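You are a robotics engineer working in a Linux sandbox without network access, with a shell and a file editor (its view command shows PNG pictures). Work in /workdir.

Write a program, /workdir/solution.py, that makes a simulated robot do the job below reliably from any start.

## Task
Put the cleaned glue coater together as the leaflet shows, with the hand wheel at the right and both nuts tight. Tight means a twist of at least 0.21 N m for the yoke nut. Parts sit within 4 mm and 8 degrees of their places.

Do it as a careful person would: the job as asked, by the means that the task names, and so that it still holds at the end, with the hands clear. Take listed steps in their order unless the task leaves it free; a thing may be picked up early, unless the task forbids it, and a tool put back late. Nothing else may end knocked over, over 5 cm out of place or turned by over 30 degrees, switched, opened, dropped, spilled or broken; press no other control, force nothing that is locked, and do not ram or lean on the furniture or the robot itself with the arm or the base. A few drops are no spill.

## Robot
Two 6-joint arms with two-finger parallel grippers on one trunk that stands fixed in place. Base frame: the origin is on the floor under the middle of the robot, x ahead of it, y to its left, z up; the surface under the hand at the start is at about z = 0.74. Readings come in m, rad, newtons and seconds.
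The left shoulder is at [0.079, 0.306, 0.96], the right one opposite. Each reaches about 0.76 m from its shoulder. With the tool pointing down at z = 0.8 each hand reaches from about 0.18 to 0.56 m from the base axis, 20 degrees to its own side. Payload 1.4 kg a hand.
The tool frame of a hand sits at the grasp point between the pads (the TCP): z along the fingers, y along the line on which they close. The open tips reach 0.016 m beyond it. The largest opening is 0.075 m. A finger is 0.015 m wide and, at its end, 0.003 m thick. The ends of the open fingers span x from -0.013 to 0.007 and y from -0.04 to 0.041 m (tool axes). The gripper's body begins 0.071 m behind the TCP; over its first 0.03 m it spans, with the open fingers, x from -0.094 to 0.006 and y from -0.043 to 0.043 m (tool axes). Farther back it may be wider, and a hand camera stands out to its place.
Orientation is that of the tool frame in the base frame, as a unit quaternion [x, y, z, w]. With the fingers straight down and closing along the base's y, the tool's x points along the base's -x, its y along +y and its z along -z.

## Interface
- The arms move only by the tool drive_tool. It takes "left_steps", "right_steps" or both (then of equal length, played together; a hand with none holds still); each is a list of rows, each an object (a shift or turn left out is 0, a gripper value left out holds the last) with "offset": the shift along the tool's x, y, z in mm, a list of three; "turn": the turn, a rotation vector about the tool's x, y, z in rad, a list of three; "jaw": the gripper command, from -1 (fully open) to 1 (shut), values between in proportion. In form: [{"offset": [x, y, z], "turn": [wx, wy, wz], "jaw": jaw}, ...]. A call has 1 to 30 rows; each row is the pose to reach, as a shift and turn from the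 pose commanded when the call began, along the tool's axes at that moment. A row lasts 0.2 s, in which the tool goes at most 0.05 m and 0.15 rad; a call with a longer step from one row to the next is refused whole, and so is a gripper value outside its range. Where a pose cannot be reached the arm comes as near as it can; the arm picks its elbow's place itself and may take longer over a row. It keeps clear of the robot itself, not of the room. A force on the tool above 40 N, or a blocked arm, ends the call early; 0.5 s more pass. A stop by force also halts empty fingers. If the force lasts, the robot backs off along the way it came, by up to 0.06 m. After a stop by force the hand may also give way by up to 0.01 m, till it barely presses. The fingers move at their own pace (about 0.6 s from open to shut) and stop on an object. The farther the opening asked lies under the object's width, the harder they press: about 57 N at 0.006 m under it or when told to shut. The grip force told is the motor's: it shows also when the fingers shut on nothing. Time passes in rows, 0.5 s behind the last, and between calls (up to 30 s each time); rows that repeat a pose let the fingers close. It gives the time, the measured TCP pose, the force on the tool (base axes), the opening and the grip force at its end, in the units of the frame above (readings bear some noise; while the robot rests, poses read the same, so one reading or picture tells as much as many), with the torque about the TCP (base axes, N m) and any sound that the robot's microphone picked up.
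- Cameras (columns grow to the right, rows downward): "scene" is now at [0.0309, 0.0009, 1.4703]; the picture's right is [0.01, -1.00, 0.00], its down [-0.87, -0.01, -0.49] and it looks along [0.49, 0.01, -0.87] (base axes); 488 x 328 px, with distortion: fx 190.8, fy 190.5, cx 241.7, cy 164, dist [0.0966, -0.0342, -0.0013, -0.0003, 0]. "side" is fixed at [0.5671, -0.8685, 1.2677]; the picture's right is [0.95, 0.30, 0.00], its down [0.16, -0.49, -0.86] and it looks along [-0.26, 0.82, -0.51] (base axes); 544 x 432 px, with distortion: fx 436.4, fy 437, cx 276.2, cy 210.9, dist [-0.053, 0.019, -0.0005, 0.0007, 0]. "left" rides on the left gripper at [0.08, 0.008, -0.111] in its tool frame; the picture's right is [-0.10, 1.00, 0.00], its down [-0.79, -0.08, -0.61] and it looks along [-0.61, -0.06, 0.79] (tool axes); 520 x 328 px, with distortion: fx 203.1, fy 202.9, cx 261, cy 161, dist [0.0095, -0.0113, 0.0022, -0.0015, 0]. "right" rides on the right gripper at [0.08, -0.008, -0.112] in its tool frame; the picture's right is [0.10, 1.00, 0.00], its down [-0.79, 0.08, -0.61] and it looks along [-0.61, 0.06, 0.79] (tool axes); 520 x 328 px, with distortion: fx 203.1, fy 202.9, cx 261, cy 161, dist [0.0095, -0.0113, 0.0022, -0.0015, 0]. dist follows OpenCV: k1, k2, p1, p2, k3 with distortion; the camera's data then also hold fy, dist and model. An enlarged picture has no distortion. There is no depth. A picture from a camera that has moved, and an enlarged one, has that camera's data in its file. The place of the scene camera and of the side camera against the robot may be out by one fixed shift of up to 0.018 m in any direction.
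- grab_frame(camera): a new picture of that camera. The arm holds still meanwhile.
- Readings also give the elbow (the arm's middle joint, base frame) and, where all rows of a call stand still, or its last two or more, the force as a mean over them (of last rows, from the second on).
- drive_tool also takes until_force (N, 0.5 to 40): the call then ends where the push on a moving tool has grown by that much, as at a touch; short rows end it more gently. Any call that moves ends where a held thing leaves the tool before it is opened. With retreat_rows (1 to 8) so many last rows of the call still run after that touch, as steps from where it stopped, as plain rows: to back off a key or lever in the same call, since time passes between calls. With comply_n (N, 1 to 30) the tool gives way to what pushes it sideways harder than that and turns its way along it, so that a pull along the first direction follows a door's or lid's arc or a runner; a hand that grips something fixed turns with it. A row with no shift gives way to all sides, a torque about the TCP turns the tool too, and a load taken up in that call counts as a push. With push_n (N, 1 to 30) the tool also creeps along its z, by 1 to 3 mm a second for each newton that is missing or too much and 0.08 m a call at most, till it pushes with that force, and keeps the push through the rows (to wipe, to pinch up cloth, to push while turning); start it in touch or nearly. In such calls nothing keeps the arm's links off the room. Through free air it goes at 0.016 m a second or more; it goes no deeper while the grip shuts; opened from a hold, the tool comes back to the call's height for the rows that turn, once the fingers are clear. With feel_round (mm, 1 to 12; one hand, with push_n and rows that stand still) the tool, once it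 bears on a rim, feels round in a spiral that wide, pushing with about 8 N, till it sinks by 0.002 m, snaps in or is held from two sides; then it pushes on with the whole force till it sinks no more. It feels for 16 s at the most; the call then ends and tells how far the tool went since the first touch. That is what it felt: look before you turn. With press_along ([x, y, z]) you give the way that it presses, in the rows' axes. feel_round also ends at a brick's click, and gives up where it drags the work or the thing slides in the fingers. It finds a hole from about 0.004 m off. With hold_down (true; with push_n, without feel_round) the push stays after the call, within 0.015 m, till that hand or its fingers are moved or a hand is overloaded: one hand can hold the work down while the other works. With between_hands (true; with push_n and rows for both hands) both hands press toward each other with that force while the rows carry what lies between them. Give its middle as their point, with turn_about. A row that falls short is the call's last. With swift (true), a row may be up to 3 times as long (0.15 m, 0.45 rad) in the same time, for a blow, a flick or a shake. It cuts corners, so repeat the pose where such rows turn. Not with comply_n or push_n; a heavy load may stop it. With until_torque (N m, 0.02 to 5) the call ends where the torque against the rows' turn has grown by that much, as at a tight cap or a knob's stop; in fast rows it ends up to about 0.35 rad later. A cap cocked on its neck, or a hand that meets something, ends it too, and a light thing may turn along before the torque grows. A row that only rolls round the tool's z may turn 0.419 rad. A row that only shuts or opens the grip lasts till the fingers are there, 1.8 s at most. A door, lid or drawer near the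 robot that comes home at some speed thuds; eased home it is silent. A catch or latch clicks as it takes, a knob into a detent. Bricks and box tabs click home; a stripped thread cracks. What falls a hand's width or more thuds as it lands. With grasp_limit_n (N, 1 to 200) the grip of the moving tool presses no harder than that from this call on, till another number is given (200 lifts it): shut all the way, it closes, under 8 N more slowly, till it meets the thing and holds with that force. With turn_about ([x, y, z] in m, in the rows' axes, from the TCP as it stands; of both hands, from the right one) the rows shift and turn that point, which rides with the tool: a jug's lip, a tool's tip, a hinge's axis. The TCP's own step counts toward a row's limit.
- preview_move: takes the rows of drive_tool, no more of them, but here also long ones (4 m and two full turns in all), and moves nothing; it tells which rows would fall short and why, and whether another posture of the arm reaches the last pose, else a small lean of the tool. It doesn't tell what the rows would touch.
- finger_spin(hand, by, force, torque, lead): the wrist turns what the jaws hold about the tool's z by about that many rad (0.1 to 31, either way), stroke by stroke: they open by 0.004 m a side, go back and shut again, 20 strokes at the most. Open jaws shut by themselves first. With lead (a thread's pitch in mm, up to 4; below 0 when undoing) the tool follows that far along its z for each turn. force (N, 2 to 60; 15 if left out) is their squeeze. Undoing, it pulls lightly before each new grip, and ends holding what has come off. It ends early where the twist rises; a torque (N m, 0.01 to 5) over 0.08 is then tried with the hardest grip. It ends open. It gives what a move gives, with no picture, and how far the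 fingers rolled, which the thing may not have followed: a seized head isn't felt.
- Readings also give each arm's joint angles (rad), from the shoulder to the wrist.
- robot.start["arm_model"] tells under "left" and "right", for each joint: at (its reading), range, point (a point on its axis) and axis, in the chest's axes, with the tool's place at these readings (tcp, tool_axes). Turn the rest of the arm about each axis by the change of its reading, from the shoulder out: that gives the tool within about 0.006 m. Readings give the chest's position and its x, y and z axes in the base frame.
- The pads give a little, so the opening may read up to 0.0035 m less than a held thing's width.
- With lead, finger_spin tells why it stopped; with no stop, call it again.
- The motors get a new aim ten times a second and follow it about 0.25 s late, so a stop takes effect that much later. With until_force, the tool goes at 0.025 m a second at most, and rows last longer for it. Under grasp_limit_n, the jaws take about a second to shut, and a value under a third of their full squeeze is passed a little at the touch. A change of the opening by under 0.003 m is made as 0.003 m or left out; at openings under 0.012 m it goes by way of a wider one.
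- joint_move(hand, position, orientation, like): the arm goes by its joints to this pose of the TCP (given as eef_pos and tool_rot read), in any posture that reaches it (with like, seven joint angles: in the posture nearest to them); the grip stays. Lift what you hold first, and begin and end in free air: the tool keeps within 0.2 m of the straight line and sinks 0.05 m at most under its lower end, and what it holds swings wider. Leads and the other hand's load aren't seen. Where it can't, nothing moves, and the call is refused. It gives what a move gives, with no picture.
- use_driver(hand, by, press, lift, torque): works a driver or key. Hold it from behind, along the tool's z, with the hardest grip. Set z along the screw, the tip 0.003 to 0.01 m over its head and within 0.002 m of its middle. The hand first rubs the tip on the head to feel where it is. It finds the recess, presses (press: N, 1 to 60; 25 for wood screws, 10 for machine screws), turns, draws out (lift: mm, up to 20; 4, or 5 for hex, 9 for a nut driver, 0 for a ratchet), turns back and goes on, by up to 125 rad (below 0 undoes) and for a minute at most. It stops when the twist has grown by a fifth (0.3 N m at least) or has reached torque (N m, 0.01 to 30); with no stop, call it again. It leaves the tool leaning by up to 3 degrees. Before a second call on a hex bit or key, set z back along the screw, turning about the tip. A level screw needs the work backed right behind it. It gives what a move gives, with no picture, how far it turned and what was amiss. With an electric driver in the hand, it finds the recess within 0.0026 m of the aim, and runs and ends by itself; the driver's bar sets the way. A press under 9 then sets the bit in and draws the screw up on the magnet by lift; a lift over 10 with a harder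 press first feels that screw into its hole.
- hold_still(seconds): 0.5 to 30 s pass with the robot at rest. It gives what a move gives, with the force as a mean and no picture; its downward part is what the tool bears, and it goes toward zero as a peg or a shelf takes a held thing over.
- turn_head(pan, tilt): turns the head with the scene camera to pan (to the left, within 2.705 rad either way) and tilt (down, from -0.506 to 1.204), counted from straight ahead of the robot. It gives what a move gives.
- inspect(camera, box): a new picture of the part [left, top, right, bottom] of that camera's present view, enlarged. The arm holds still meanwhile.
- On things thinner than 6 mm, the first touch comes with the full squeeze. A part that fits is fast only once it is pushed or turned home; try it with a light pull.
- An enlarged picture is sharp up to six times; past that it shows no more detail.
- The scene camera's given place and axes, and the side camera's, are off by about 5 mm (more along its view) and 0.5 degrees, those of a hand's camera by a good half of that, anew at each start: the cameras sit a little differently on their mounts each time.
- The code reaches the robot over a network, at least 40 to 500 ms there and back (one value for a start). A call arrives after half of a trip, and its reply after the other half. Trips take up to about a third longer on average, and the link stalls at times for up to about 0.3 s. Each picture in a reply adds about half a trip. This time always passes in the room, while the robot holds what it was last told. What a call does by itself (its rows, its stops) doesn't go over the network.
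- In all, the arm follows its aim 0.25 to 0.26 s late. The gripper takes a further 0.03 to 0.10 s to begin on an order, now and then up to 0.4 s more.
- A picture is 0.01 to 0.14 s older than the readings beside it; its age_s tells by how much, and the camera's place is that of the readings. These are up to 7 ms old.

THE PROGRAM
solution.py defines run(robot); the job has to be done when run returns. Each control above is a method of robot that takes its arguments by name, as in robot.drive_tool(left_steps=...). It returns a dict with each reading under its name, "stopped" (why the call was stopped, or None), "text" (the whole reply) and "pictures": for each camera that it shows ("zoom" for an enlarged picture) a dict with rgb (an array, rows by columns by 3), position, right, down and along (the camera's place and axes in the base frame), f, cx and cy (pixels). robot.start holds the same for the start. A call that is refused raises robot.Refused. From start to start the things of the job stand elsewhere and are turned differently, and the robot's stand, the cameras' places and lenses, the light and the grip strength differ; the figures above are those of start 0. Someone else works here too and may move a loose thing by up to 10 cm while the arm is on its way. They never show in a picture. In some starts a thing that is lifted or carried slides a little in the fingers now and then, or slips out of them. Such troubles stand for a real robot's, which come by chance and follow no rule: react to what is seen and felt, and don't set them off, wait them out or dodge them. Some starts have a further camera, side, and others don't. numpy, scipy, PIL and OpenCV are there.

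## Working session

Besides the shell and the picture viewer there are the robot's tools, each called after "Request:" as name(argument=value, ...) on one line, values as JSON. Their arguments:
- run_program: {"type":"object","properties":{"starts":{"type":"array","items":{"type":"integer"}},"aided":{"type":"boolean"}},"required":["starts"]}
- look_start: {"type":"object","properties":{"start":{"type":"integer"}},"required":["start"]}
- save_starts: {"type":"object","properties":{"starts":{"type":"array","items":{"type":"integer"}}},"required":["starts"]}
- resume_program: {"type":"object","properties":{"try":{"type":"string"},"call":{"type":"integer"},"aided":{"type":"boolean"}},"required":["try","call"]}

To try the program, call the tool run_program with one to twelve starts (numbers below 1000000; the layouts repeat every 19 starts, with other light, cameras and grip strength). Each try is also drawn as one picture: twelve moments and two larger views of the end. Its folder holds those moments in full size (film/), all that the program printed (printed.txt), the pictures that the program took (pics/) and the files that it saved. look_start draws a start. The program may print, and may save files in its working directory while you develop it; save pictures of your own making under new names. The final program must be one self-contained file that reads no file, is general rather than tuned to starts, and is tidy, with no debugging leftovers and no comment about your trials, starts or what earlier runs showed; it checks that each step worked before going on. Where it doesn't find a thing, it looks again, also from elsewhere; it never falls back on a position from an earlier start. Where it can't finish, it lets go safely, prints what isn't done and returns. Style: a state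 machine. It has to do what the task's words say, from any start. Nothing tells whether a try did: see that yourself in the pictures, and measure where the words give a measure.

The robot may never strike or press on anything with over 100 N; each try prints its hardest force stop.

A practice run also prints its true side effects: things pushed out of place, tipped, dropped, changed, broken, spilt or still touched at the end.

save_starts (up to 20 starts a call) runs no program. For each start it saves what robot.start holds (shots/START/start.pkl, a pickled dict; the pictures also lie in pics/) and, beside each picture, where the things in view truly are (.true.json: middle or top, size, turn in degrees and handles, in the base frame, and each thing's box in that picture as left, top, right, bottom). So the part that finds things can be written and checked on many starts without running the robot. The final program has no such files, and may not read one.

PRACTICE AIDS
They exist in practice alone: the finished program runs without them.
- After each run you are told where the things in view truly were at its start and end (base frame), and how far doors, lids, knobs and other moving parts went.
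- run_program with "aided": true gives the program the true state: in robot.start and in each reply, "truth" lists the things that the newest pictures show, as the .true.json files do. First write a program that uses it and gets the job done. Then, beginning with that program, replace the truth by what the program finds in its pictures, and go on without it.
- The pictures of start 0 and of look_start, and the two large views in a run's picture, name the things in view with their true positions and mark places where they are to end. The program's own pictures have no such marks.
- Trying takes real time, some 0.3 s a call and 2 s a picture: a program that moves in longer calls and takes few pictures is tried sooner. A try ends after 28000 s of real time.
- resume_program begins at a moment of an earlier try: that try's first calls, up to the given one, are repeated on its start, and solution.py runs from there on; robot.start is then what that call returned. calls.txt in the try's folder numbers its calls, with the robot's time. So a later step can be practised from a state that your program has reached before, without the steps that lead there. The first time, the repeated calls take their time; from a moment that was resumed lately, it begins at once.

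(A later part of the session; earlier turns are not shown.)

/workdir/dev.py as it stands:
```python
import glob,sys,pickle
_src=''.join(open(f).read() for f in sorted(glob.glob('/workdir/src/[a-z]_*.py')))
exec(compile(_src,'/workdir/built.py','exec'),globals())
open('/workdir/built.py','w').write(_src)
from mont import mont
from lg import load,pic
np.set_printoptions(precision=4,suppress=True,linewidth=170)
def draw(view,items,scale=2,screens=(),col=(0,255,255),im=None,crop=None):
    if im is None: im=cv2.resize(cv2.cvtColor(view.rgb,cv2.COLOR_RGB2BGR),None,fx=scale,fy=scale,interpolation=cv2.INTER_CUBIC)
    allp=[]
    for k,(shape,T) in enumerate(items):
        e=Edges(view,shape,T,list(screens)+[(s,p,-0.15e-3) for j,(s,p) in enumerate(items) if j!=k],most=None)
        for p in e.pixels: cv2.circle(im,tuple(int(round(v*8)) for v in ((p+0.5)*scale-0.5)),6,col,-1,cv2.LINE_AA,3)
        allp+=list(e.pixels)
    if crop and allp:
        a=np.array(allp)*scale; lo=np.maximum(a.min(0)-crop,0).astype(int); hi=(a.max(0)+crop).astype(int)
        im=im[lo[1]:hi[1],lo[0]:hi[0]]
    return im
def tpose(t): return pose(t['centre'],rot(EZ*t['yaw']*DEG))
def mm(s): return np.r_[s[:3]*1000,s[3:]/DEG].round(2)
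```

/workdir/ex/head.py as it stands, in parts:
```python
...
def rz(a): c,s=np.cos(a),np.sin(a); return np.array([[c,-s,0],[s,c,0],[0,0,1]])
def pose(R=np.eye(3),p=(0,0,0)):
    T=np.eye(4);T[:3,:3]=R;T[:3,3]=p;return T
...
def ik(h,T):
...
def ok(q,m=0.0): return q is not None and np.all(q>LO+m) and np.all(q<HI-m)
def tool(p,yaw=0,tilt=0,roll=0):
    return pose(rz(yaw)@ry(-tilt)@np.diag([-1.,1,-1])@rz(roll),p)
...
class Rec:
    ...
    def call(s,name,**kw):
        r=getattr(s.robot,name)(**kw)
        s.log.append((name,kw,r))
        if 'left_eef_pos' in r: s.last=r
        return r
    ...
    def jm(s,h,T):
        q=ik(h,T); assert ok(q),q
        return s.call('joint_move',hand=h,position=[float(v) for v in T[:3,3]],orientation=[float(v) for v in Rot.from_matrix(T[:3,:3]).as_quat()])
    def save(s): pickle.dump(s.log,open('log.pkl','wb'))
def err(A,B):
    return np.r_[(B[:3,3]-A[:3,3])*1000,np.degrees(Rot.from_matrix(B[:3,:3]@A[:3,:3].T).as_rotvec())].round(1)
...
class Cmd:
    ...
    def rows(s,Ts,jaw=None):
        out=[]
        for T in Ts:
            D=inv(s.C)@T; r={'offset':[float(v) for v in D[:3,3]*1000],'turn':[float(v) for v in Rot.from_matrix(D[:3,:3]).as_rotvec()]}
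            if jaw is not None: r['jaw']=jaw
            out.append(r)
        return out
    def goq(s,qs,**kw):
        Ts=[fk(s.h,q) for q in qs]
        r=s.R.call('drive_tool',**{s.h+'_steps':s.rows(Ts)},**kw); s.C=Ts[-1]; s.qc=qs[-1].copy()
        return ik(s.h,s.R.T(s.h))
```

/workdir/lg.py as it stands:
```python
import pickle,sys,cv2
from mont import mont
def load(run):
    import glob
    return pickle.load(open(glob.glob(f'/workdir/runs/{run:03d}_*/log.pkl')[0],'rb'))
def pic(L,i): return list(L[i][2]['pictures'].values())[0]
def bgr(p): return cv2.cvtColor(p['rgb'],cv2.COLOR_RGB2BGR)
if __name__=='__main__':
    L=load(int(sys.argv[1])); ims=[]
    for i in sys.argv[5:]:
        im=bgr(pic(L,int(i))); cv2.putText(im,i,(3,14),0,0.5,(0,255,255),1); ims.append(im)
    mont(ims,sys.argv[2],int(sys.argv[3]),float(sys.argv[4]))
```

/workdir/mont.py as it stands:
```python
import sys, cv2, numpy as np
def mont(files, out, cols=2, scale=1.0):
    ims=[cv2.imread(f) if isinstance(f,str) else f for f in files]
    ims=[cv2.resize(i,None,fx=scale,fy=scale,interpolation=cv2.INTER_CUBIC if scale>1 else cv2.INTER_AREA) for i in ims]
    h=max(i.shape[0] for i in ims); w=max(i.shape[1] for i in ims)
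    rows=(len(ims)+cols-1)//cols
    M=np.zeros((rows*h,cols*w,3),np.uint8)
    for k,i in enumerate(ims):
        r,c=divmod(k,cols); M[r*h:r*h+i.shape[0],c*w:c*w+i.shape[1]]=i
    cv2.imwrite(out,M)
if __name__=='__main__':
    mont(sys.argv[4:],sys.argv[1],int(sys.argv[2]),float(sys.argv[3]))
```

View /workdir/v/a.png

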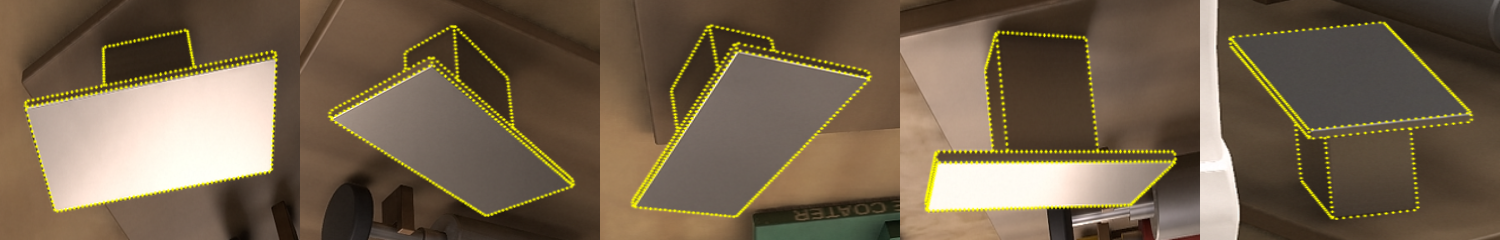

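```bash
cd /workdir; grep -v '^$' runs/005_start0/printed.txt | head -70 | cut -c1-200;  grep -v '^$' runs/007_start9/printed.txt | head -12 | cut -c1-200; cat runs/007_start9/calls.txt | sed -n '30,36p' | cut -c1-200
```

```text
coater frame 0 50 42
coater frame 55 40 47
coater frame -55 40 52
glue trough 0 18 58
refused it found no way there; nothing moved
glue trough 55 40 65
glue trough -55 40 71
feed table 0 18 77
feed table 0 50 83
feed table 55 40 89
feed table -55 40 95
steel roller 0 18 101
steel roller 0 50 107
steel roller 55 40 113
steel roller -55 40 119
rubber roller 0 50 125
rubber roller 55 40 131
rubber roller -55 40 137
yoke 0 50 143
yoke 55 40 149
yoke -55 40 155
lower bearing 0 50 161
lower bearing 55 40 167
lower bearing -55 40 173
middle bearing 0 18 179
middle bearing 0 50 185
middle bearing 55 40 191
middle bearing -55 40 197
upper bearing 0 18 203
upper bearing 0 50 209
upper bearing 55 40 215
upper bearing -55 40 221
spring sleeve 0 18 227
spring sleeve 0 50 233
spring sleeve 55 40 239
spring sleeve -55 40 245
middle bearing 0 18 250
middle bearing 0 50 256
middle bearing 55 40 262
middle bearing -55 40 268
upper bearing 0 18 273
upper bearing 0 50 279
upper bearing 55 40 285
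upper bearing -55 40 291
spring sleeve 0 18 297
spring sleeve 0 50 303
spring sleeve 55 40 309
spring sleeve -55 40 315
yoke nut 0 50 321
yoke nut 0 50 327
yoke nut 55 40 333
yoke nut -55 40 339
2 [-0.1 -3.2  1.7 -0.2 -0.  -1. ] [ 0.8 -2.7  2.8  0.  -0.3 -0.8] [ 0.006   0.0203  0.0117 -0.0117 -0.0044 -0.0073]
2 [-0.4 -3.1  1.3 -0.3  0.1 -0.8] [ 0.  -3.   2.6 -0.1 -0.2 -0.7] [ 0.0052  0.0209  0.0105 -0.0137 -0.0051 -0.0061]
2 [-1.5 -2.9  1.6 -0.4  0.3 -0.6] [-0.5 -2.4  3.  -0.1 -0.2 -0.6] [ 0.0031  0.0217  0.011  -0.0152 -0.0055 -0.0062]
2 [-2.3 -3.3  0.7 -0.5  0.4 -0.6] [-1.5 -2.4  2.6 -0.2 -0.  -0.6] [ 0.0015  0.0219  0.0096 -0.0173 -0.0066 -0.0079]
2 [-1.7 -2.7  0.6 -0.4  0.2 -0.5] [ 0.1 -1.8  2.3 -0.1 -0.1 -0.6] [ 0.0025  0.0177  0.0135 -0.0142 -0.0055 -0.0068]
5 [-0.3 -2.2 -0.3 -0.3  0.2 -0.5] [-0.5 -2.1  1.5 -0.1 -0.  -0.5] [ 0.0028  0.0179  0.0103 -0.0127 -0.0042 -0.0048]
5 [-0.7 -2.4 -0.4 -0.4  0.2 -0.5] [ 0.2 -1.8  1.6 -0.1 -0.1 -0.6] [ 0.0027  0.0167  0.0121 -0.0117 -0.0054 -0.0066]
5 [-1.3 -2.2 -0.1 -0.4  0.3 -0.4] [ 0.8 -1.7  3.  -0.1 -0.2 -0.5] [ 0.003   0.0163  0.0183 -0.017  -0.0052 -0.0042]
5 [-0.3 -2.3  0.9 -0.4  0.2 -0.5] [-0.1 -1.5  2.5 -0.1 -0.  -0.5] [ 0.0019  0.0166  0.0162 -0.0174 -0.0044 -0.0056]
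5 [-0.7 -2.2 -0.4 -0.4  0.3 -0.4] [-0.4 -2.3  0.9 -0.1 -0.  -0.6] [ 0.0035  0.0173  0.0086 -0.0105 -0.0043 -0.0061]
30 26.4 s drive_tool
31 27.3 s drive_tool
32 28.2 s drive_tool
33 29.1 s drive_tool
34 30.1 s drive_tool
35 31.0 s drive_tool
36 31.9 s drive_tool
```

```bash
cd /workdir; cp ex/head.py solution.py; cat >> solution.py <<'E'
def run(robot):
    R=Rec(robot); h='right'; out={}
    T=tool((0.36,-0.16,0.90),0,np.radians(5))
    c=Cmd(R,h,T); q0=ik(h,T)
    d=np.array([.005,.018,.014,.012,.005,.008])
    def degauss(n=14,a0=1.7,a1=0.5,rep=1):
        return c.goq([q0+d*(a0+(a1-a0)*k/(n-1))*(-1)**k for k in range(n) for _ in range(rep)]+[q0])
    out['dg']=[degauss()-q0 for k in range(3)]+[degauss(rep=2)-q0 for k in range(3)]
    for j,step in enumerate((.0015,.003,.003,.003,.002,.003)):
        degauss(); rows=[]
        seq=list(range(1,12))+list(range(5,-12,-1))[::1]
        for k in seq:
            q=q0.copy(); q[j]+=k*step
            rows.append((q-q0,c.goq([q])-q0))
        out[j]=np.array(rows)
    pickle.dump(out,open('st.pkl','wb'))
    fr=[t for t in robot.start['truth'] if t['name']=='coater frame'][0]
    F=pose(rz(np.radians(fr['yaw'])),fr['centre'])@pose(p=(0,0.0175,-0.074))
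    s=(F@[0,-0.054,0.026,1])[:3]; yaw=np.radians(fr['yaw'])+np.pi/2
    G=tool(s+[0,0,0.004],yaw,0,0)
    for tilt in (0,10,20,30,40):
        G=tool(s+[0,0,0.008],yaw,np.radians(tilt),0)
        if ok(ik(h,G),0.05): break
    U=G.copy();U[2,3]+=0.06
    V=U.copy();V[0,3]-=0.05;V[2,3]=0.92
    R.jm(h,V); c=Cmd(R,h,U)
    def line(B,n,jaw=None,**kw):
        A=c.C; Ts=[]
        for i in range(n):
            f=(i+1)/n; Ts.append(pose(Rot.from_rotvec(Rot.from_matrix(B[:3,:3]@A[:3,:3].T).as_rotvec()*f).as_matrix()@A[:3,:3],A[:3,3]+(B[:3,3]-A[:3,3])*f))
        r=R.call('drive_tool',right_steps=c.rows(Ts,jaw),**kw); c.C=B.copy()
        print('line',err(B,R.T(h)),r['stopped'],r['right_force'],r['right_moment'],r['right_finger_gap'],r['right_grasp_force'])
    def look():
        r=R.call('grab_frame',camera='scene'); print([ (t['centre'],t['yaw'],t['tilt']) for t in r['truth'] if t['name']=='coater frame'])
    R.call('grab_frame',camera=h)
    line(G,8); R.call('grab_frame',camera=h)
    line(G,4,1); look()
    B=G.copy();B[0,3]-=0.06; line(B,12); look()
    C=pose(p=B[:3,3])@pose(rz(0.5))@pose(B[:3,:3]); line(C,10); look()
    line(B,10); look()
    C=B.copy();C[2,3]+=0.03; line(C,8); look(); R.call('grab_frame',camera='side')
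    line(B,8); line(B,4,-1); C[2,3]+=0.08; line(C,8); look()
    R.save()
E
```

```text
(no output)
```

Request:
run_program(starts=[1,9], aided=true)

```text
start 1: the program crashed; ended at 195 s after 181 calls; force stops 0; side effects: none; picture: runs/008_start1/film.png
truly, at the start (base frame, m): coater frame middle [0.485, 0.103, 0.814], turned -90.0 degrees; glue trough middle [0.308, 0.561, 0.76], turned 125.0 degrees; feed table middle [0.318, 0.332, 0.773], turned -179.0 degrees; steel roller middle [0.426, 0.404, 0.777], turned -90.0 degrees; rubber roller middle [0.506, 0.415, 0.777], turned -90.0 degrees; yoke middle [0.58, 0.405, 0.761], turned -90.0 degrees; lower bearing middle [0.317, -0.335, 0.757], turned 0.0 degrees; middle bearing middle [0.329, -0.285, 0.77], turned -101.0 degrees; upper bearing middle [0.316, -0.21, 0.761], turned -119.0 degrees; spring sleeve middle [0.487, -0.346, 0.759], turned 164.0 degrees; lower bearing middle [0.424, -0.083, 0.757], turned 20.0 degrees; middle bearing middle [0.387, -0.323, 0.77], turned -173.0 degrees; upper bearing middle [0.426, -0.225, 0.761], turned -113.0 degrees; spring sleeve middle [0.467, -0.287, 0.759], turned 23.0 degrees; yoke nut middle [0.779, -0.187, 0.748], turned -57.0 degrees; yoke nut middle [0.575, -0.252, 0.757], turned 157.0 degrees
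truly, at the end (base frame, m): coater frame middle [0.485, 0.103, 0.814], turned -90.0 degrees; glue trough middle [0.308, 0.561, 0.76], turned 125.0 degrees; feed table middle [0.318, 0.332, 0.773], turned -179.0 degrees; steel roller middle [0.426, 0.404, 0.777], turned -90.0 degrees; rubber roller middle [0.506, 0.415, 0.777], turned -90.0 degrees; yoke middle [0.58, 0.405, 0.761], turned -90.0 degrees; lower bearing middle [0.317, -0.335, 0.757], turned 0.0 degrees; middle bearing middle [0.329, -0.285, 0.77], turned -101.0 degrees; upper bearing middle [0.316, -0.21, 0.761], turned -119.0 degrees; spring sleeve middle [0.487, -0.346, 0.759], turned 164.0 degrees; lower bearing middle [0.424, -0.083, 0.757], turned 20.0 degrees; middle bearing middle [0.387, -0.323, 0.77], turned -173.0 degrees; upper bearing middle [0.426, -0.225, 0.761], turned -113.0 degrees; spring sleeve middle [0.467, -0.287, 0.759], turned 23.0 degrees; yoke nut middle [0.779, -0.187, 0.748], turned -57.0 degrees; yoke nut middle [0.575, -0.252, 0.757], turned 157.0 degrees
Traceback (most recent call last):
  File "solution.py", line 99, in run
    R.jm(h,V); c=Cmd(R,h,U)
    ~~~~^^^^^
  File "solution.py", line 47, in jm
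    q=ik(h,T); assert ok(q),q
                      ~~^^^
AssertionError: None

start 9: the program ran to its end; ended at 239 s after 201 calls; force stops 0; side effects: none; picture: runs/008_start9/film.png
truly, at the start (base frame, m): coater frame middle [0.466, 0.019, 0.814], turned -95.0 degrees; glue trough middle [0.322, 0.409, 0.76], turned -58.0 degrees; feed table middle [0.325, 0.25, 0.773], turned 83.0 degrees; steel roller middle [0.426, 0.304, 0.777], turned -90.0 degrees; rubber roller middle [0.506, 0.315, 0.777], turned -90.0 degrees; yoke middle [0.58, 0.305, 0.761], turned -90.0 degrees; lower bearing middle [0.366, -0.353, 0.757], turned -158.0 degrees; middle bearing middle [0.328, -0.201, 0.77], turned 133.0 degrees; upper bearing middle [0.483, -0.453, 0.758], turned 4.0 degrees; spring sleeve middle [0.278, -0.393, 0.75], turned -124.0 degrees; lower bearing middle [0.435, -0.17, 0.757], turned -72.0 degrees; middle bearing middle [0.565, -0.487, 0.75], turned 70.0 degrees; upper bearing middle [0.426, -0.347, 0.761], turned -44.0 degrees; spring sleeve middle [0.518, -0.409, 0.759], turned 14.0 degrees; yoke nut middle [0.687, -0.29, 0.748], turned 162.0 degrees; yoke nut middle [0.756, -0.363, 0.748], turned -100.0 degrees
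truly, at the end (base frame, m): coater frame middle [0.466, 0.019, 0.814], turned -95.0 degrees; glue trough middle [0.322, 0.409, 0.76], turned -58.0 degrees; feed table middle [0.325, 0.25, 0.773], turned 83.0 degrees; steel roller middle [0.426, 0.304, 0.777], turned -90.0 degrees; rubber roller middle [0.506, 0.315, 0.777], turned -90.0 degrees; yoke middle [0.58, 0.305, 0.761], turned -90.0 degrees; lower bearing middle [0.366, -0.353, 0.757], turned -158.0 degrees; middle bearing middle [0.328, -0.201, 0.77], turned 133.0 degrees; upper bearing middle [0.483, -0.453, 0.758], turned 4.0 degrees; spring sleeve middle [0.278, -0.393, 0.75], turned -124.0 degrees; lower bearing middle [0.435, -0.17, 0.757], turned -72.0 degrees; middle bearing middle [0.565, -0.487, 0.75], turned 70.0 degrees; upper bearing middle [0.426, -0.347, 0.761], turned -44.0 degrees; spring sleeve middle [0.518, -0.409, 0.759], turned 14.0 degrees; yoke nut middle [0.687, -0.29, 0.748], turned 162.0 degrees; yoke nut middle [0.756, -0.363, 0.748], turned -100.0 degrees
line [ 2.4  1.8 10.8  0.3 -0.8 -0.6] None [0.3, 0.2, 0.6] [-0.02, 0.01, 0.01] 0.075 0.0
line [ 3.2 -0.1  9.8  0.3 -1.2  2.1] None [1.1, 0.0, 4.3] [0.0, 0.0, 0.35] 0.0489 60.3
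[([0.466, 0.019, 0.814], -95.0, 0)]
line [ 56.    0.4   7.9   1.5 -11.4   2.3] None [11.6, 2.8, 3.8] [-0.68, 0.18, 0.64] 0.0489 60.3
[([0.466, 0.019, 0.814], -95.0, 0)]
line [ 57.    0.7   8.5   3.  -10.5 -16.2] None [4.6, -2.3, -0.6] [0.13, -0.04, -1.96] 0.0512 60.4
[([0.466, 0.019, 0.814], -95.0, 0)]
line [ 53.8   0.6   7.6   0.7 -10.8   2.8] None [9.0, -0.1, 3.1] [-0.1, -0.2, 0.66] 0.0489 60.2
[([0.466, 0.019, 0.814], -95.0, 0)]
line [ 53.6   0.4 -21.    0.8 -10.8   2.7] None [10.6, 0.0, -7.7] [-0.18, -0.18, 0.75] 0.0489 59.8
[([0.466, 0.019, 0.814], -95.0, 0)]
line [ 53.5   0.5   7.5   0.8 -11.    2.6] None [11.0, 0.9, 2.2] [-0.58, 0.08, 0.66] 0.0489 60.2
line [ 3.8  1.3  0.5  0.4 -1.1  0.5] None [-0.4, 1.1, 0.1] [0.0, -0.03, 0.03] 0.0748 0.1
line [ -0.6  -1.6 -15.9  -0.8   1.    0.5] None [-0.7, -1.1, -1.2] [0.02, -0.02, 0.0] 0.0748 0.1
[([0.466, 0.019, 0.814], -95.0, 0)]
```

```bash
cd /workdir; python3 - <<'E'
import pickle,numpy as np
np.set_printoptions(precision=1,suppress=True,linewidth=220)
for s in (1,9):
    o=pickle.load(open(f'runs/008_start{s}/st.pkl','rb'))
    print('degauss'); print(np.array(o['dg'])*1000)
    for j in range(6):
        a=o[j]*1000
        if s==1: print('j',j+1,'cmd',' '.join(f'{v:5.1f}' for v in a[:,0,j]))
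        print('j',j+1,'got',' '.join(f'{v:5.1f}' for v in a[:,1,j]),'| others range',np.ptp(a[:,1],axis=0))
E
```

```text
degauss
[[-0.5  4.5  1.4  1.  -7.3 -0.1]
 [-1.9  4.3  0.9  1.7 -7.3  0.5]
 [-1.5  3.1  3.3  0.5 -7.3  0.9]
 [ 1.  -1.7  6.  -2.  -2.9  3.2]
 [-1.5  4.6  1.6  3.  -1.9 -3.3]
 [ 4.3  4.  -0.2 -5.2 -1.2  4.4]]
j 1 cmd   1.5   3.0   4.5   6.0   7.5   9.0  10.5  12.0  13.5  15.0  16.5   7.5   6.0   4.5   3.0   1.5   0.0  -1.5  -3.0  -4.5  -6.0  -7.5  -9.0 -10.5 -12.0 -13.5 -15.0 -16.5
j 1 got   4.4   4.4   4.5   5.2   7.2   8.0   8.1   8.5   8.6   9.4  11.0   6.9   6.1   6.1   4.6   4.3   4.3   2.0   2.0  -1.2  -2.9  -2.9  -3.2  -6.2  -8.2 -10.2 -10.5 -12.9 | others range [23.9  2.6  4.8  3.   1.   5.5]
j 2 cmd   3.0   6.0   9.0  12.0  15.0  18.0  21.0  24.0  27.0  30.0  33.0  15.0  12.0   9.0   6.0   3.0   0.0  -3.0  -6.0  -9.0 -12.0 -15.0 -18.0 -21.0 -24.0 -27.0 -30.0 -33.0
j 2 got   1.8   3.9   3.7   4.0   3.0   3.7   4.2   5.1   8.3   8.9   9.0   7.6   6.6   6.2   7.1   6.8   6.7   7.2   7.2   6.6   8.0   7.6   7.8  -0.1  -0.3  -3.3 -13.5 -13.9 | others range [ 3.5 23.   6.9  9.9  3.1  3.7]
j 3 cmd   3.0   6.0   9.0  12.0  15.0  18.0  21.0  24.0  27.0  30.0  33.0  15.0  12.0   9.0   6.0   3.0   0.0  -3.0  -6.0  -9.0 -12.0 -15.0 -18.0 -21.0 -24.0 -27.0 -30.0 -33.0
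j 3 got   5.0   6.1   7.2   7.4   9.4  14.0  14.5  20.5  21.6  24.6  22.3  22.0  21.9  21.8  19.6  19.0  19.2  16.6  11.8   8.9   6.8   4.9  -1.8  -0.6  -1.6  -7.1 -14.8 -17.7 | others range [ 3.6  3.  42.3  3.8  4.   2.9]
j 4 cmd   3.0   6.0   9.0  12.0  15.0  18.0  21.0  24.0  27.0  30.0  33.0  15.0  12.0   9.0   6.0   3.0   0.0  -3.0  -6.0  -9.0 -12.0 -15.0 -18.0 -21.0 -24.0 -27.0 -30.0 -33.0
j 4 got  -1.3  -1.8   0.0  -0.8   1.5   5.3  10.5  14.9  14.8  18.1  18.0  17.2  16.9  16.5   9.4   7.4   6.9   4.0  -1.3  -1.1  -7.2 -10.7 -10.7 -13.6 -13.9 -13.9 -13.5 -26.6 | others range [ 4.2  2.9  4.2 44.7  4.9  2.5]
j 5 cmd   2.0   4.0   6.0   8.0  10.0  12.0  14.0  16.0  18.0  20.0  22.0  10.0   8.0   6.0   4.0   2.0   0.0  -2.0  -4.0  -6.0  -8.0 -10.0 -12.0 -14.0 -16.0 -18.0 -20.0 -22.0
j 5 got   0.4   0.3   1.2   1.1   1.1   1.1   1.1   6.4   8.2   8.3  10.2   7.4   7.5   7.5   7.5   7.5   7.6   7.6   7.6   7.6   1.9   1.9   0.0  -4.5  -6.3  -6.2  -6.2 -10.6 | others range [ 5.   3.2  4.6  4.3 20.8  2.4]
j 6 cmd   3.0   6.0   9.0  12.0  15.0  18.0  21.0  24.0  27.0  30.0  33.0  15.0  12.0   9.0   6.0   3.0   0.0  -3.0  -6.0  -9.0 -12.0 -15.0 -18.0 -21.0 -24.0 -27.0 -30.0 -33.0
j 6 got  -2.3  -1.9  -1.9  -1.6   0.4   2.7  10.9  13.0  15.8  23.2  23.1  21.0  21.0  21.1  16.7  14.6  14.6   6.4   6.4   6.4  -3.7  -3.7  -3.7 -11.5 -11.5 -11.9 -20.6 -20.8 | others range [ 3.4  2.8  4.   3.5  2.3 44. ]
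degauss
[[ 2.  -0.7  6.   3.2 -3.7 -3.7]
 [ 1.7 -0.1  6.5  2.2 -3.6 -2. ]
 [ 1.6  0.6  5.1 -1.7 -3.9 -2.2]
 [ 0.8  1.7 -4.4  4.2 -4.8  3. ]
 [-0.4  3.3 -1.6  0.6 -3.1  1.8]
 [ 1.1  6.3 -2.9  3.3 -2.7  1.3]]
j 1 got   1.3   1.3   2.3   3.9   4.4   4.3   5.1   5.1   5.3   8.4   8.8   6.7   5.8   4.3   4.6   3.6   3.6   3.0   2.7  -1.2  -1.2  -5.3  -5.4  -5.7  -7.7  -9.4  -9.2  -9.6 | others range [18.4  1.6  5.3  2.5  0.8  3.3]
j 2 got   3.6   4.2   4.3   4.3   4.4   4.8   4.7   5.0   7.0  13.5  15.1  15.1  15.3  15.4  14.9  15.5  13.7  13.8  12.4  12.5  12.4  12.6   2.9   2.9   2.8  -1.7  -8.3  -8.2 | others range [ 4.  23.8  5.9  3.4  2.7  2.7]
j 3 got   3.7   5.2   8.5  13.9  14.6  14.7  15.0  15.4  20.0  24.2  29.2  28.4  27.9  18.4  17.5  17.1  10.0  11.2  10.8  12.8   5.2   1.4  -2.0  -1.3  -2.4  -9.2 -16.9 -16.2 | others range [ 4.   3.1 46.1  4.3  3.6  3.3]
j 4 got  -1.9  -1.9   0.8   0.8   3.7   4.0   8.0  11.7  12.6  14.4  27.3  27.1  21.0  19.2  19.2  18.2  10.3   7.5   6.3   4.3  -3.3  -6.2  -6.5 -11.0 -12.1 -14.0 -20.5 -20.2 | others range [ 4.   3.6  3.8 47.8  3.7  3.4]
j 5 got  -2.4  -1.6   0.3   0.3   0.2   0.2   2.8   2.8  11.0  12.8  12.8  11.0  11.0   9.1   9.1   9.1   9.1   8.4   8.4   8.4  -3.5  -3.4  -3.4  -3.4  -3.4  -3.4 -15.1 -15.1 | others range [ 3.5  3.1  6.3  4.6 27.9  2.9]
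j 6 got   0.1   0.1   0.0   1.3   1.3   6.3   6.3   6.3  14.4  14.1  19.7  19.2  19.2  19.2  11.6   9.4   8.4   2.4   2.1   2.1  -6.5  -9.8  -9.8 -14.3 -17.6 -17.6 -17.6 -28.6 | others range [ 2.9  1.5  2.4  2.4  2.8 48.2]
```

```bash
cd /workdir; cp ex/head.py solution.py; cat >> solution.py <<'E'
def run(robot):
    R=Rec(robot); h='right'
    fr=[t for t in robot.start['truth'] if t['name']=='coater frame'][0]
    F=pose(rz(np.radians(fr['yaw'])),fr['centre'])@pose(p=(0,0.0175,-0.074))
    s=(F@[0,-0.054,0.026,1])[:3]; yaw=np.radians(fr['yaw'])+np.pi/2
    G=tool(s+[0,0,0.004],yaw,np.radians(35),0)
    U=G.copy();U[2,3]+=0.06
    V=U.copy();V[0,3]-=0.05;V[2,3]=0.92
    R.jm(h,V); c=Cmd(R,h,U)
    def line(B,n,jaw=None,**kw):
        A=c.C; Ts=[]
        for i in range(n):
            f=(i+1)/n; Ts.append(pose(Rot.from_rotvec(Rot.from_matrix(B[:3,:3]@A[:3,:3].T).as_rotvec()*f).as_matrix()@A[:3,:3],A[:3,3]+(B[:3,3]-A[:3,3])*f))
        r=R.call('drive_tool',right_steps=c.rows(Ts,jaw),**kw); c.C=B.copy()
        print('line',err(B,R.T(h)),r['stopped'],r['right_force'],r['right_moment'],r['right_finger_gap'],r['right_grasp_force'])
        return r['stopped']
    def look():
        r=R.call('grab_frame',camera='scene'); print([ (t['centre'],t['yaw'],t['tilt']) for t in r['truth'] if t['name']=='coater frame'])
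    line(G,8); line(G,4,1)
    for d in (0.02,0.04,0.06,0.08,0.10):
        B=G@pose(p=(0,0,-d))
        st=line(B,6); look()
        if st or R.last['right_finger_gap']<0.03: break
E
```

```text
(no output)
```

Request:
run_program(starts=[9], aided=true)

```text
start 9: the program ran to its end; ended at 11 s after 8 calls; force stops 0; side effects: none; picture: runs/009_start9/film.png
truly, at the start (base frame, m): coater frame middle [0.466, 0.019, 0.814], turned -95.0 degrees; glue trough middle [0.322, 0.409, 0.76], turned -58.0 degrees; feed table middle [0.325, 0.25, 0.773], turned 83.0 degrees; steel roller middle [0.426, 0.304, 0.777], turned -90.0 degrees; rubber roller middle [0.506, 0.315, 0.777], turned -90.0 degrees; yoke middle [0.58, 0.305, 0.761], turned -90.0 degrees; lower bearing middle [0.366, -0.353, 0.757], turned -158.0 degrees; middle bearing middle [0.328, -0.201, 0.77], turned 133.0 degrees; upper bearing middle [0.483, -0.453, 0.758], turned 4.0 degrees; spring sleeve middle [0.278, -0.393, 0.75], turned -124.0 degrees; lower bearing middle [0.435, -0.17, 0.757], turned -72.0 degrees; middle bearing middle [0.565, -0.487, 0.75], turned 70.0 degrees; upper bearing middle [0.426, -0.347, 0.761], turned -44.0 degrees; spring sleeve middle [0.518, -0.409, 0.759], turned 14.0 degrees; yoke nut middle [0.687, -0.29, 0.748], turned 162.0 degrees; yoke nut middle [0.756, -0.363, 0.748], turned -100.0 degrees
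truly, at the end (base frame, m): coater frame middle [0.466, 0.019, 0.814], turned -95.0 degrees; glue trough middle [0.322, 0.409, 0.76], turned -58.0 degrees; feed table middle [0.325, 0.25, 0.773], turned 83.0 degrees; steel roller middle [0.426, 0.304, 0.777], turned -90.0 degrees; rubber roller middle [0.506, 0.315, 0.777], turned -90.0 degrees; yoke middle [0.58, 0.305, 0.761], turned -90.0 degrees; lower bearing middle [0.366, -0.353, 0.757], turned -158.0 degrees; middle bearing middle [0.328, -0.201, 0.77], turned 133.0 degrees; upper bearing middle [0.483, -0.453, 0.758], turned 4.0 degrees; spring sleeve middle [0.278, -0.393, 0.75], turned -124.0 degrees; lower bearing middle [0.435, -0.17, 0.757], turned -72.0 degrees; middle bearing middle [0.565, -0.487, 0.75], turned 70.0 degrees; upper bearing middle [0.426, -0.347, 0.761], turned -44.0 degrees; spring sleeve middle [0.518, -0.409, 0.759], turned 14.0 degrees; yoke nut middle [0.687, -0.29, 0.748], turned 162.0 degrees; yoke nut middle [0.756, -0.363, 0.748], turned -100.0 degrees
line [ 4.   1.1 12.1  0.3 -0.8 -0.6] None [0.8, -0.2, 1.1] [-0.01, -0.01, -0.02] 0.075 0.0
line [ 4.4 -0.1 11.8 -0.1 -1.   0.1] None [-0.1, -0.3, 2.3] [-0.07, 0.02, 0.1] 0.0489 60.1
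line [14.7 -0.2 -3.6  0.1 -1.8 -0. ] None [5.3, 2.3, -1.0] [-0.13, -0.01, 0.27] 0.0487 60.6
[([0.466, 0.019, 0.814], -95.0, 0)]
line [  6.6  -0.6 -14.4  -0.9  -0.4   0.3] stopped in row 5 (right hand): the held thing left the tool; the commanded pose is now the measured one [1.5, 2.1, -0.6] [0.0, -0.03, -0.01] 0.0 45.2
[([0.466, 0.019, 0.814], -95.0, 0)]
```

```bash
cd /workdir; sed -i 's/G=tool(s+\[0,0,0.004\],yaw,np.radians(35),0)/G=tool(s+[0,0,-0.008],yaw,np.radians(35),0)/; s/for d in (0.02,0.04,0.06,0.08,0.10):/for d in (-0.02,-0.04,-0.06,-0.08,0,0.02,0.04,0.06,0.08,0.10):/; s/B=G@pose(p=(0,0,-d))/B=G@pose(p=(0,0,-d))\n        if d<0: B=pose(p=(-d*1.5,0,0))@G/' solution.py
```

```text
(no output)
```

Request:
run_program(starts=[9], aided=true)

```text
start 9: the program ran to its end; ended at 29 s after 24 calls; force stops 0; side effects: coater frame is still touched; picture: runs/010_start9/film.png
truly, at the start (base frame, m): coater frame middle [0.466, 0.019, 0.814], turned -95.0 degrees; glue trough middle [0.322, 0.409, 0.76], turned -58.0 degrees; feed table middle [0.325, 0.25, 0.773], turned 83.0 degrees; steel roller middle [0.426, 0.304, 0.777], turned -90.0 degrees; rubber roller middle [0.506, 0.315, 0.777], turned -90.0 degrees; yoke middle [0.58, 0.305, 0.761], turned -90.0 degrees; lower bearing middle [0.366, -0.353, 0.757], turned -158.0 degrees; middle bearing middle [0.328, -0.201, 0.77], turned 133.0 degrees; upper bearing middle [0.483, -0.453, 0.758], turned 4.0 degrees; spring sleeve middle [0.278, -0.393, 0.75], turned -124.0 degrees; lower bearing middle [0.435, -0.17, 0.757], turned -72.0 degrees; middle bearing middle [0.565, -0.487, 0.75], turned 70.0 degrees; upper bearing middle [0.426, -0.347, 0.761], turned -44.0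 degrees; spring sleeve middle [0.518, -0.409, 0.759], turned 14.0 degrees; yoke nut middle [0.687, -0.29, 0.748], turned 162.0 degrees; yoke nut middle [0.756, -0.363, 0.748], turned -100.0 degrees
truly, at the end (base frame, m): coater frame middle [0.402, 0.012, 0.814], turned -100.0 degrees; glue trough middle [0.322, 0.409, 0.76], turned -58.0 degrees; feed table middle [0.325, 0.25, 0.773], turned 83.0 degrees; steel roller middle [0.426, 0.304, 0.777], turned -90.0 degrees; rubber roller middle [0.506, 0.315, 0.777], turned -90.0 degrees; yoke middle [0.58, 0.305, 0.761], turned -90.0 degrees; lower bearing middle [0.366, -0.353, 0.757], turned -158.0 degrees; middle bearing middle [0.328, -0.201, 0.77], turned 133.0 degrees; upper bearing middle [0.483, -0.453, 0.758], turned 4.0 degrees; spring sleeve middle [0.278, -0.393, 0.75], turned -124.0 degrees; lower bearing middle [0.435, -0.17, 0.757], turned -72.0 degrees; middle bearing middle [0.565, -0.487, 0.75], turned 70.0 degrees; upper bearing middle [0.426, -0.347, 0.761], turned -44.0 degrees; spring sleeve middle [0.518, -0.409, 0.759], turned 14.0 degrees; yoke nut middle [0.687, -0.29, 0.748], turned 162.0 degrees; yoke nut middle [0.756, -0.363, 0.748], turned -100.0 degrees
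line [ 4.3  1.9 12.3  0.4 -0.8 -0.5] None [0.8, -0.2, 1.1] [-0.01, -0.01, -0.02] 0.075 0.0
line [ 4.5  0.6 12.  -0.3 -1.   0.2] None [-0.6, -2.0, 3.4] [0.23, -0.11, 0.36] 0.0496 60.0
line [-22.   -1.9  11.4  -1.2   3.2   1.7] None [-11.1, -7.6, 8.4] [0.92, -0.34, 0.31] 0.0491 57.0
[([0.466, 0.019, 0.814], -95.0, 0)]
line [-49.1  -2.4  12.2  -1.6   9.1   1.8] None [-17.1, -9.0, 13.6] [1.16, -0.27, -0.28] 0.0491 57.8
[([0.466, 0.019, 0.814], -95.0, 0)]
line [-76.1  -2.6  13.2  -2.1  14.9   1.9] None [-20.7, -8.3, 15.6] [1.11, -0.16, -0.57] 0.0494 59.3
[([0.466, 0.019, 0.814], -95.0, 0)]
line [-102.5   -2.9   13.9   -2.8   21.     2.6] None [-23.9, -9.1, 17.0] [1.18, -0.06, -0.74] 0.0496 59.5
[([0.466, 0.019, 0.814], -95.0, 0)]
line [ 9.5  0.4 11.5 -0.9 -0.6  2.8] None [1.1, -2.0, 6.7] [0.25, 0.24, 0.78] 0.049 56.5
[([0.466, 0.02, 0.814], -95.0, 0)]
line [20.4 -0.2 -3.8 -0.8 -2.2  2.5] None [8.2, 2.1, -3.3] [-0.15, 0.13, 0.86] 0.0489 56.6
[([0.466, 0.02, 0.814], -95.0, 0)]
line [ 29.9  -1.8 -19.6  -0.6  -3.2   1.7] None [15.4, 6.7, -10.6] [-0.57, 0.07, 0.77] 0.049 56.7
[([0.465, 0.019, 0.814], -95.0, 0)]
line [ 25.   -4.6 -34.5  -0.1  -1.9  -0.4] None [14.0, 7.3, -14.0] [-0.37, 0.01, 0.44] 0.0491 57.0
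[([0.448, 0.017, 0.814], -97.0, 0)]
line [ 16.2  -7.4 -48.5  -0.6   0.6  -1.4] None [12.6, 4.0, -19.0] [0.23, -0.35, 0.3] 0.0489 55.7
[([0.426, 0.014, 0.814], -98.0, 0)]
line [  4.8 -10.5 -62.3  -1.1   3.4  -2.6] None [11.5, 4.4, -22.1] [0.34, -0.08, 0.09] 0.0489 56.4
[([0.403, 0.012, 0.814], -100.0, 0)]
```

```bash
cd /workdir
cat grip_view.py; python3 - <<'E'
from dev import *
L=load(6)
for i,e in enumerate(L[:30]):
    if e[0]=='inspect': print(i,e[1],e[-1] if len(e)>3 else None)
L=pickle.load(open('runs/007_start9/log.pkl','rb'))
ims=[]
for i,e in enumerate(L[:22]):
    if e[0]=='inspect' and e[4]=='right': ims.append(cv2.cvtColor(pic(L,i)['rgb'],cv2.COLOR_RGB2BGR)); print(i,e[-1])
L=load(6)
ims=ims[:3]+[cv2.resize(cv2.cvtColor(pic(L,i)['rgb'],cv2.COLOR_RGB2BGR),ims[0].shape[1::-1]) for i in (3,8,13)]
mont(ims,'v/a.png',3,1)
E
```

```text
from dev import *
L=load(6); ims=[]
def ortho(i,axes,depth,rng,sc=3.2):
    v=View(pic(L,i)); T=L[i][3]; v.T=shifted(v.T,-np.array([0.0012,-0.0026,0.0171]))
    (a0,a1),(b0,b1)=rng
    A,B=np.meshgrid(np.arange(a0,a1,1/sc),np.arange(b0,b1,1/sc))
    P=np.zeros(A.shape+(3,)); P[...,axes[0]]=A;P[...,axes[1]]=B;P[...,3-sum(axes)]=depth
    px=v.project(apply(T,P*MM))[0].astype(np.float32)
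    im=cv2.remap(cv2.cvtColor(v.rgb,4),px[...,0],px[...,1],cv2.INTER_CUBIC)
    im=(255*(im/255.)**0.55).astype(np.uint8)
    for a in range(-200,200,20):
        x=int((a-a0)*sc); y=int((a-b0)*sc)
        if a0<a<a1: im[::4,x]=(0,255,255); cv2.putText(im,str(a),(x+1,10),0,0.35,(0,0,255))
        if b0<a<b1: im[y,::4]=(0,255,255); cv2.putText(im,str(a),(1,y-1),0,0.35,(0,0,255))
    return im
if __name__=='__main__':
  ims=[ortho(3,(0,2),-30,((-125,125),(-190,30)),2.5),ortho(8,(1,2),-30,((-90,90),(-190,30)),2.5),ortho(10,(1,2),-30,((-90,90),(-190,30)),2.5),ortho(5,(0,2),-10,((-125,125),(-190,30)),2.5),ortho(13,(1,2),0,((-90,90),(-190,30)),2.5),ortho(15,(1,2),0,((-90,90),(-190,30)),2.5)]
  cv2.imwrite('v/a.png',np.vstack([np.hstack(ims[:3]),np.hstack(ims[3:])]))
3 {'camera': 'side', 'box': [144, 71, 362, 244]} 0.0751
5 {'camera': 'side', 'box': [144, 71, 361, 244]} 0.0205
8 {'camera': 'side', 'box': [142, 71, 361, 245]} 0.0747
10 {'camera': 'side', 'box': [142, 71, 361, 245]} 0.0211
13 {'camera': 'side', 'box': [142, 70, 360, 244]} 0.0743
15 {'camera': 'side', 'box': [141, 70, 360, 243]} 0.0202
18 {'camera': 'right', 'box': [130, 110, 390, 274]} 0.0751
20 {'camera': 'right', 'box': [130, 110, 390, 274]} 0.056
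22 {'camera': 'right', 'box': [130, 110, 390, 274]} 0.038
24 {'camera': 'right', 'box': [130, 110, 390, 274]} 0.0211
26 {'camera': 'right', 'box': [130, 110, 390, 274]} 0.0079
28 {'camera': 'right', 'box': [130, 110, 390, 274]} 0.0
2 0.075
4 0.049
6 0.023
8 0.0
10 0.0748
```

```bash
cd /workdir; cp v/a.png v/b.png; python3 grip_view.py
```

```text
(no output)
```

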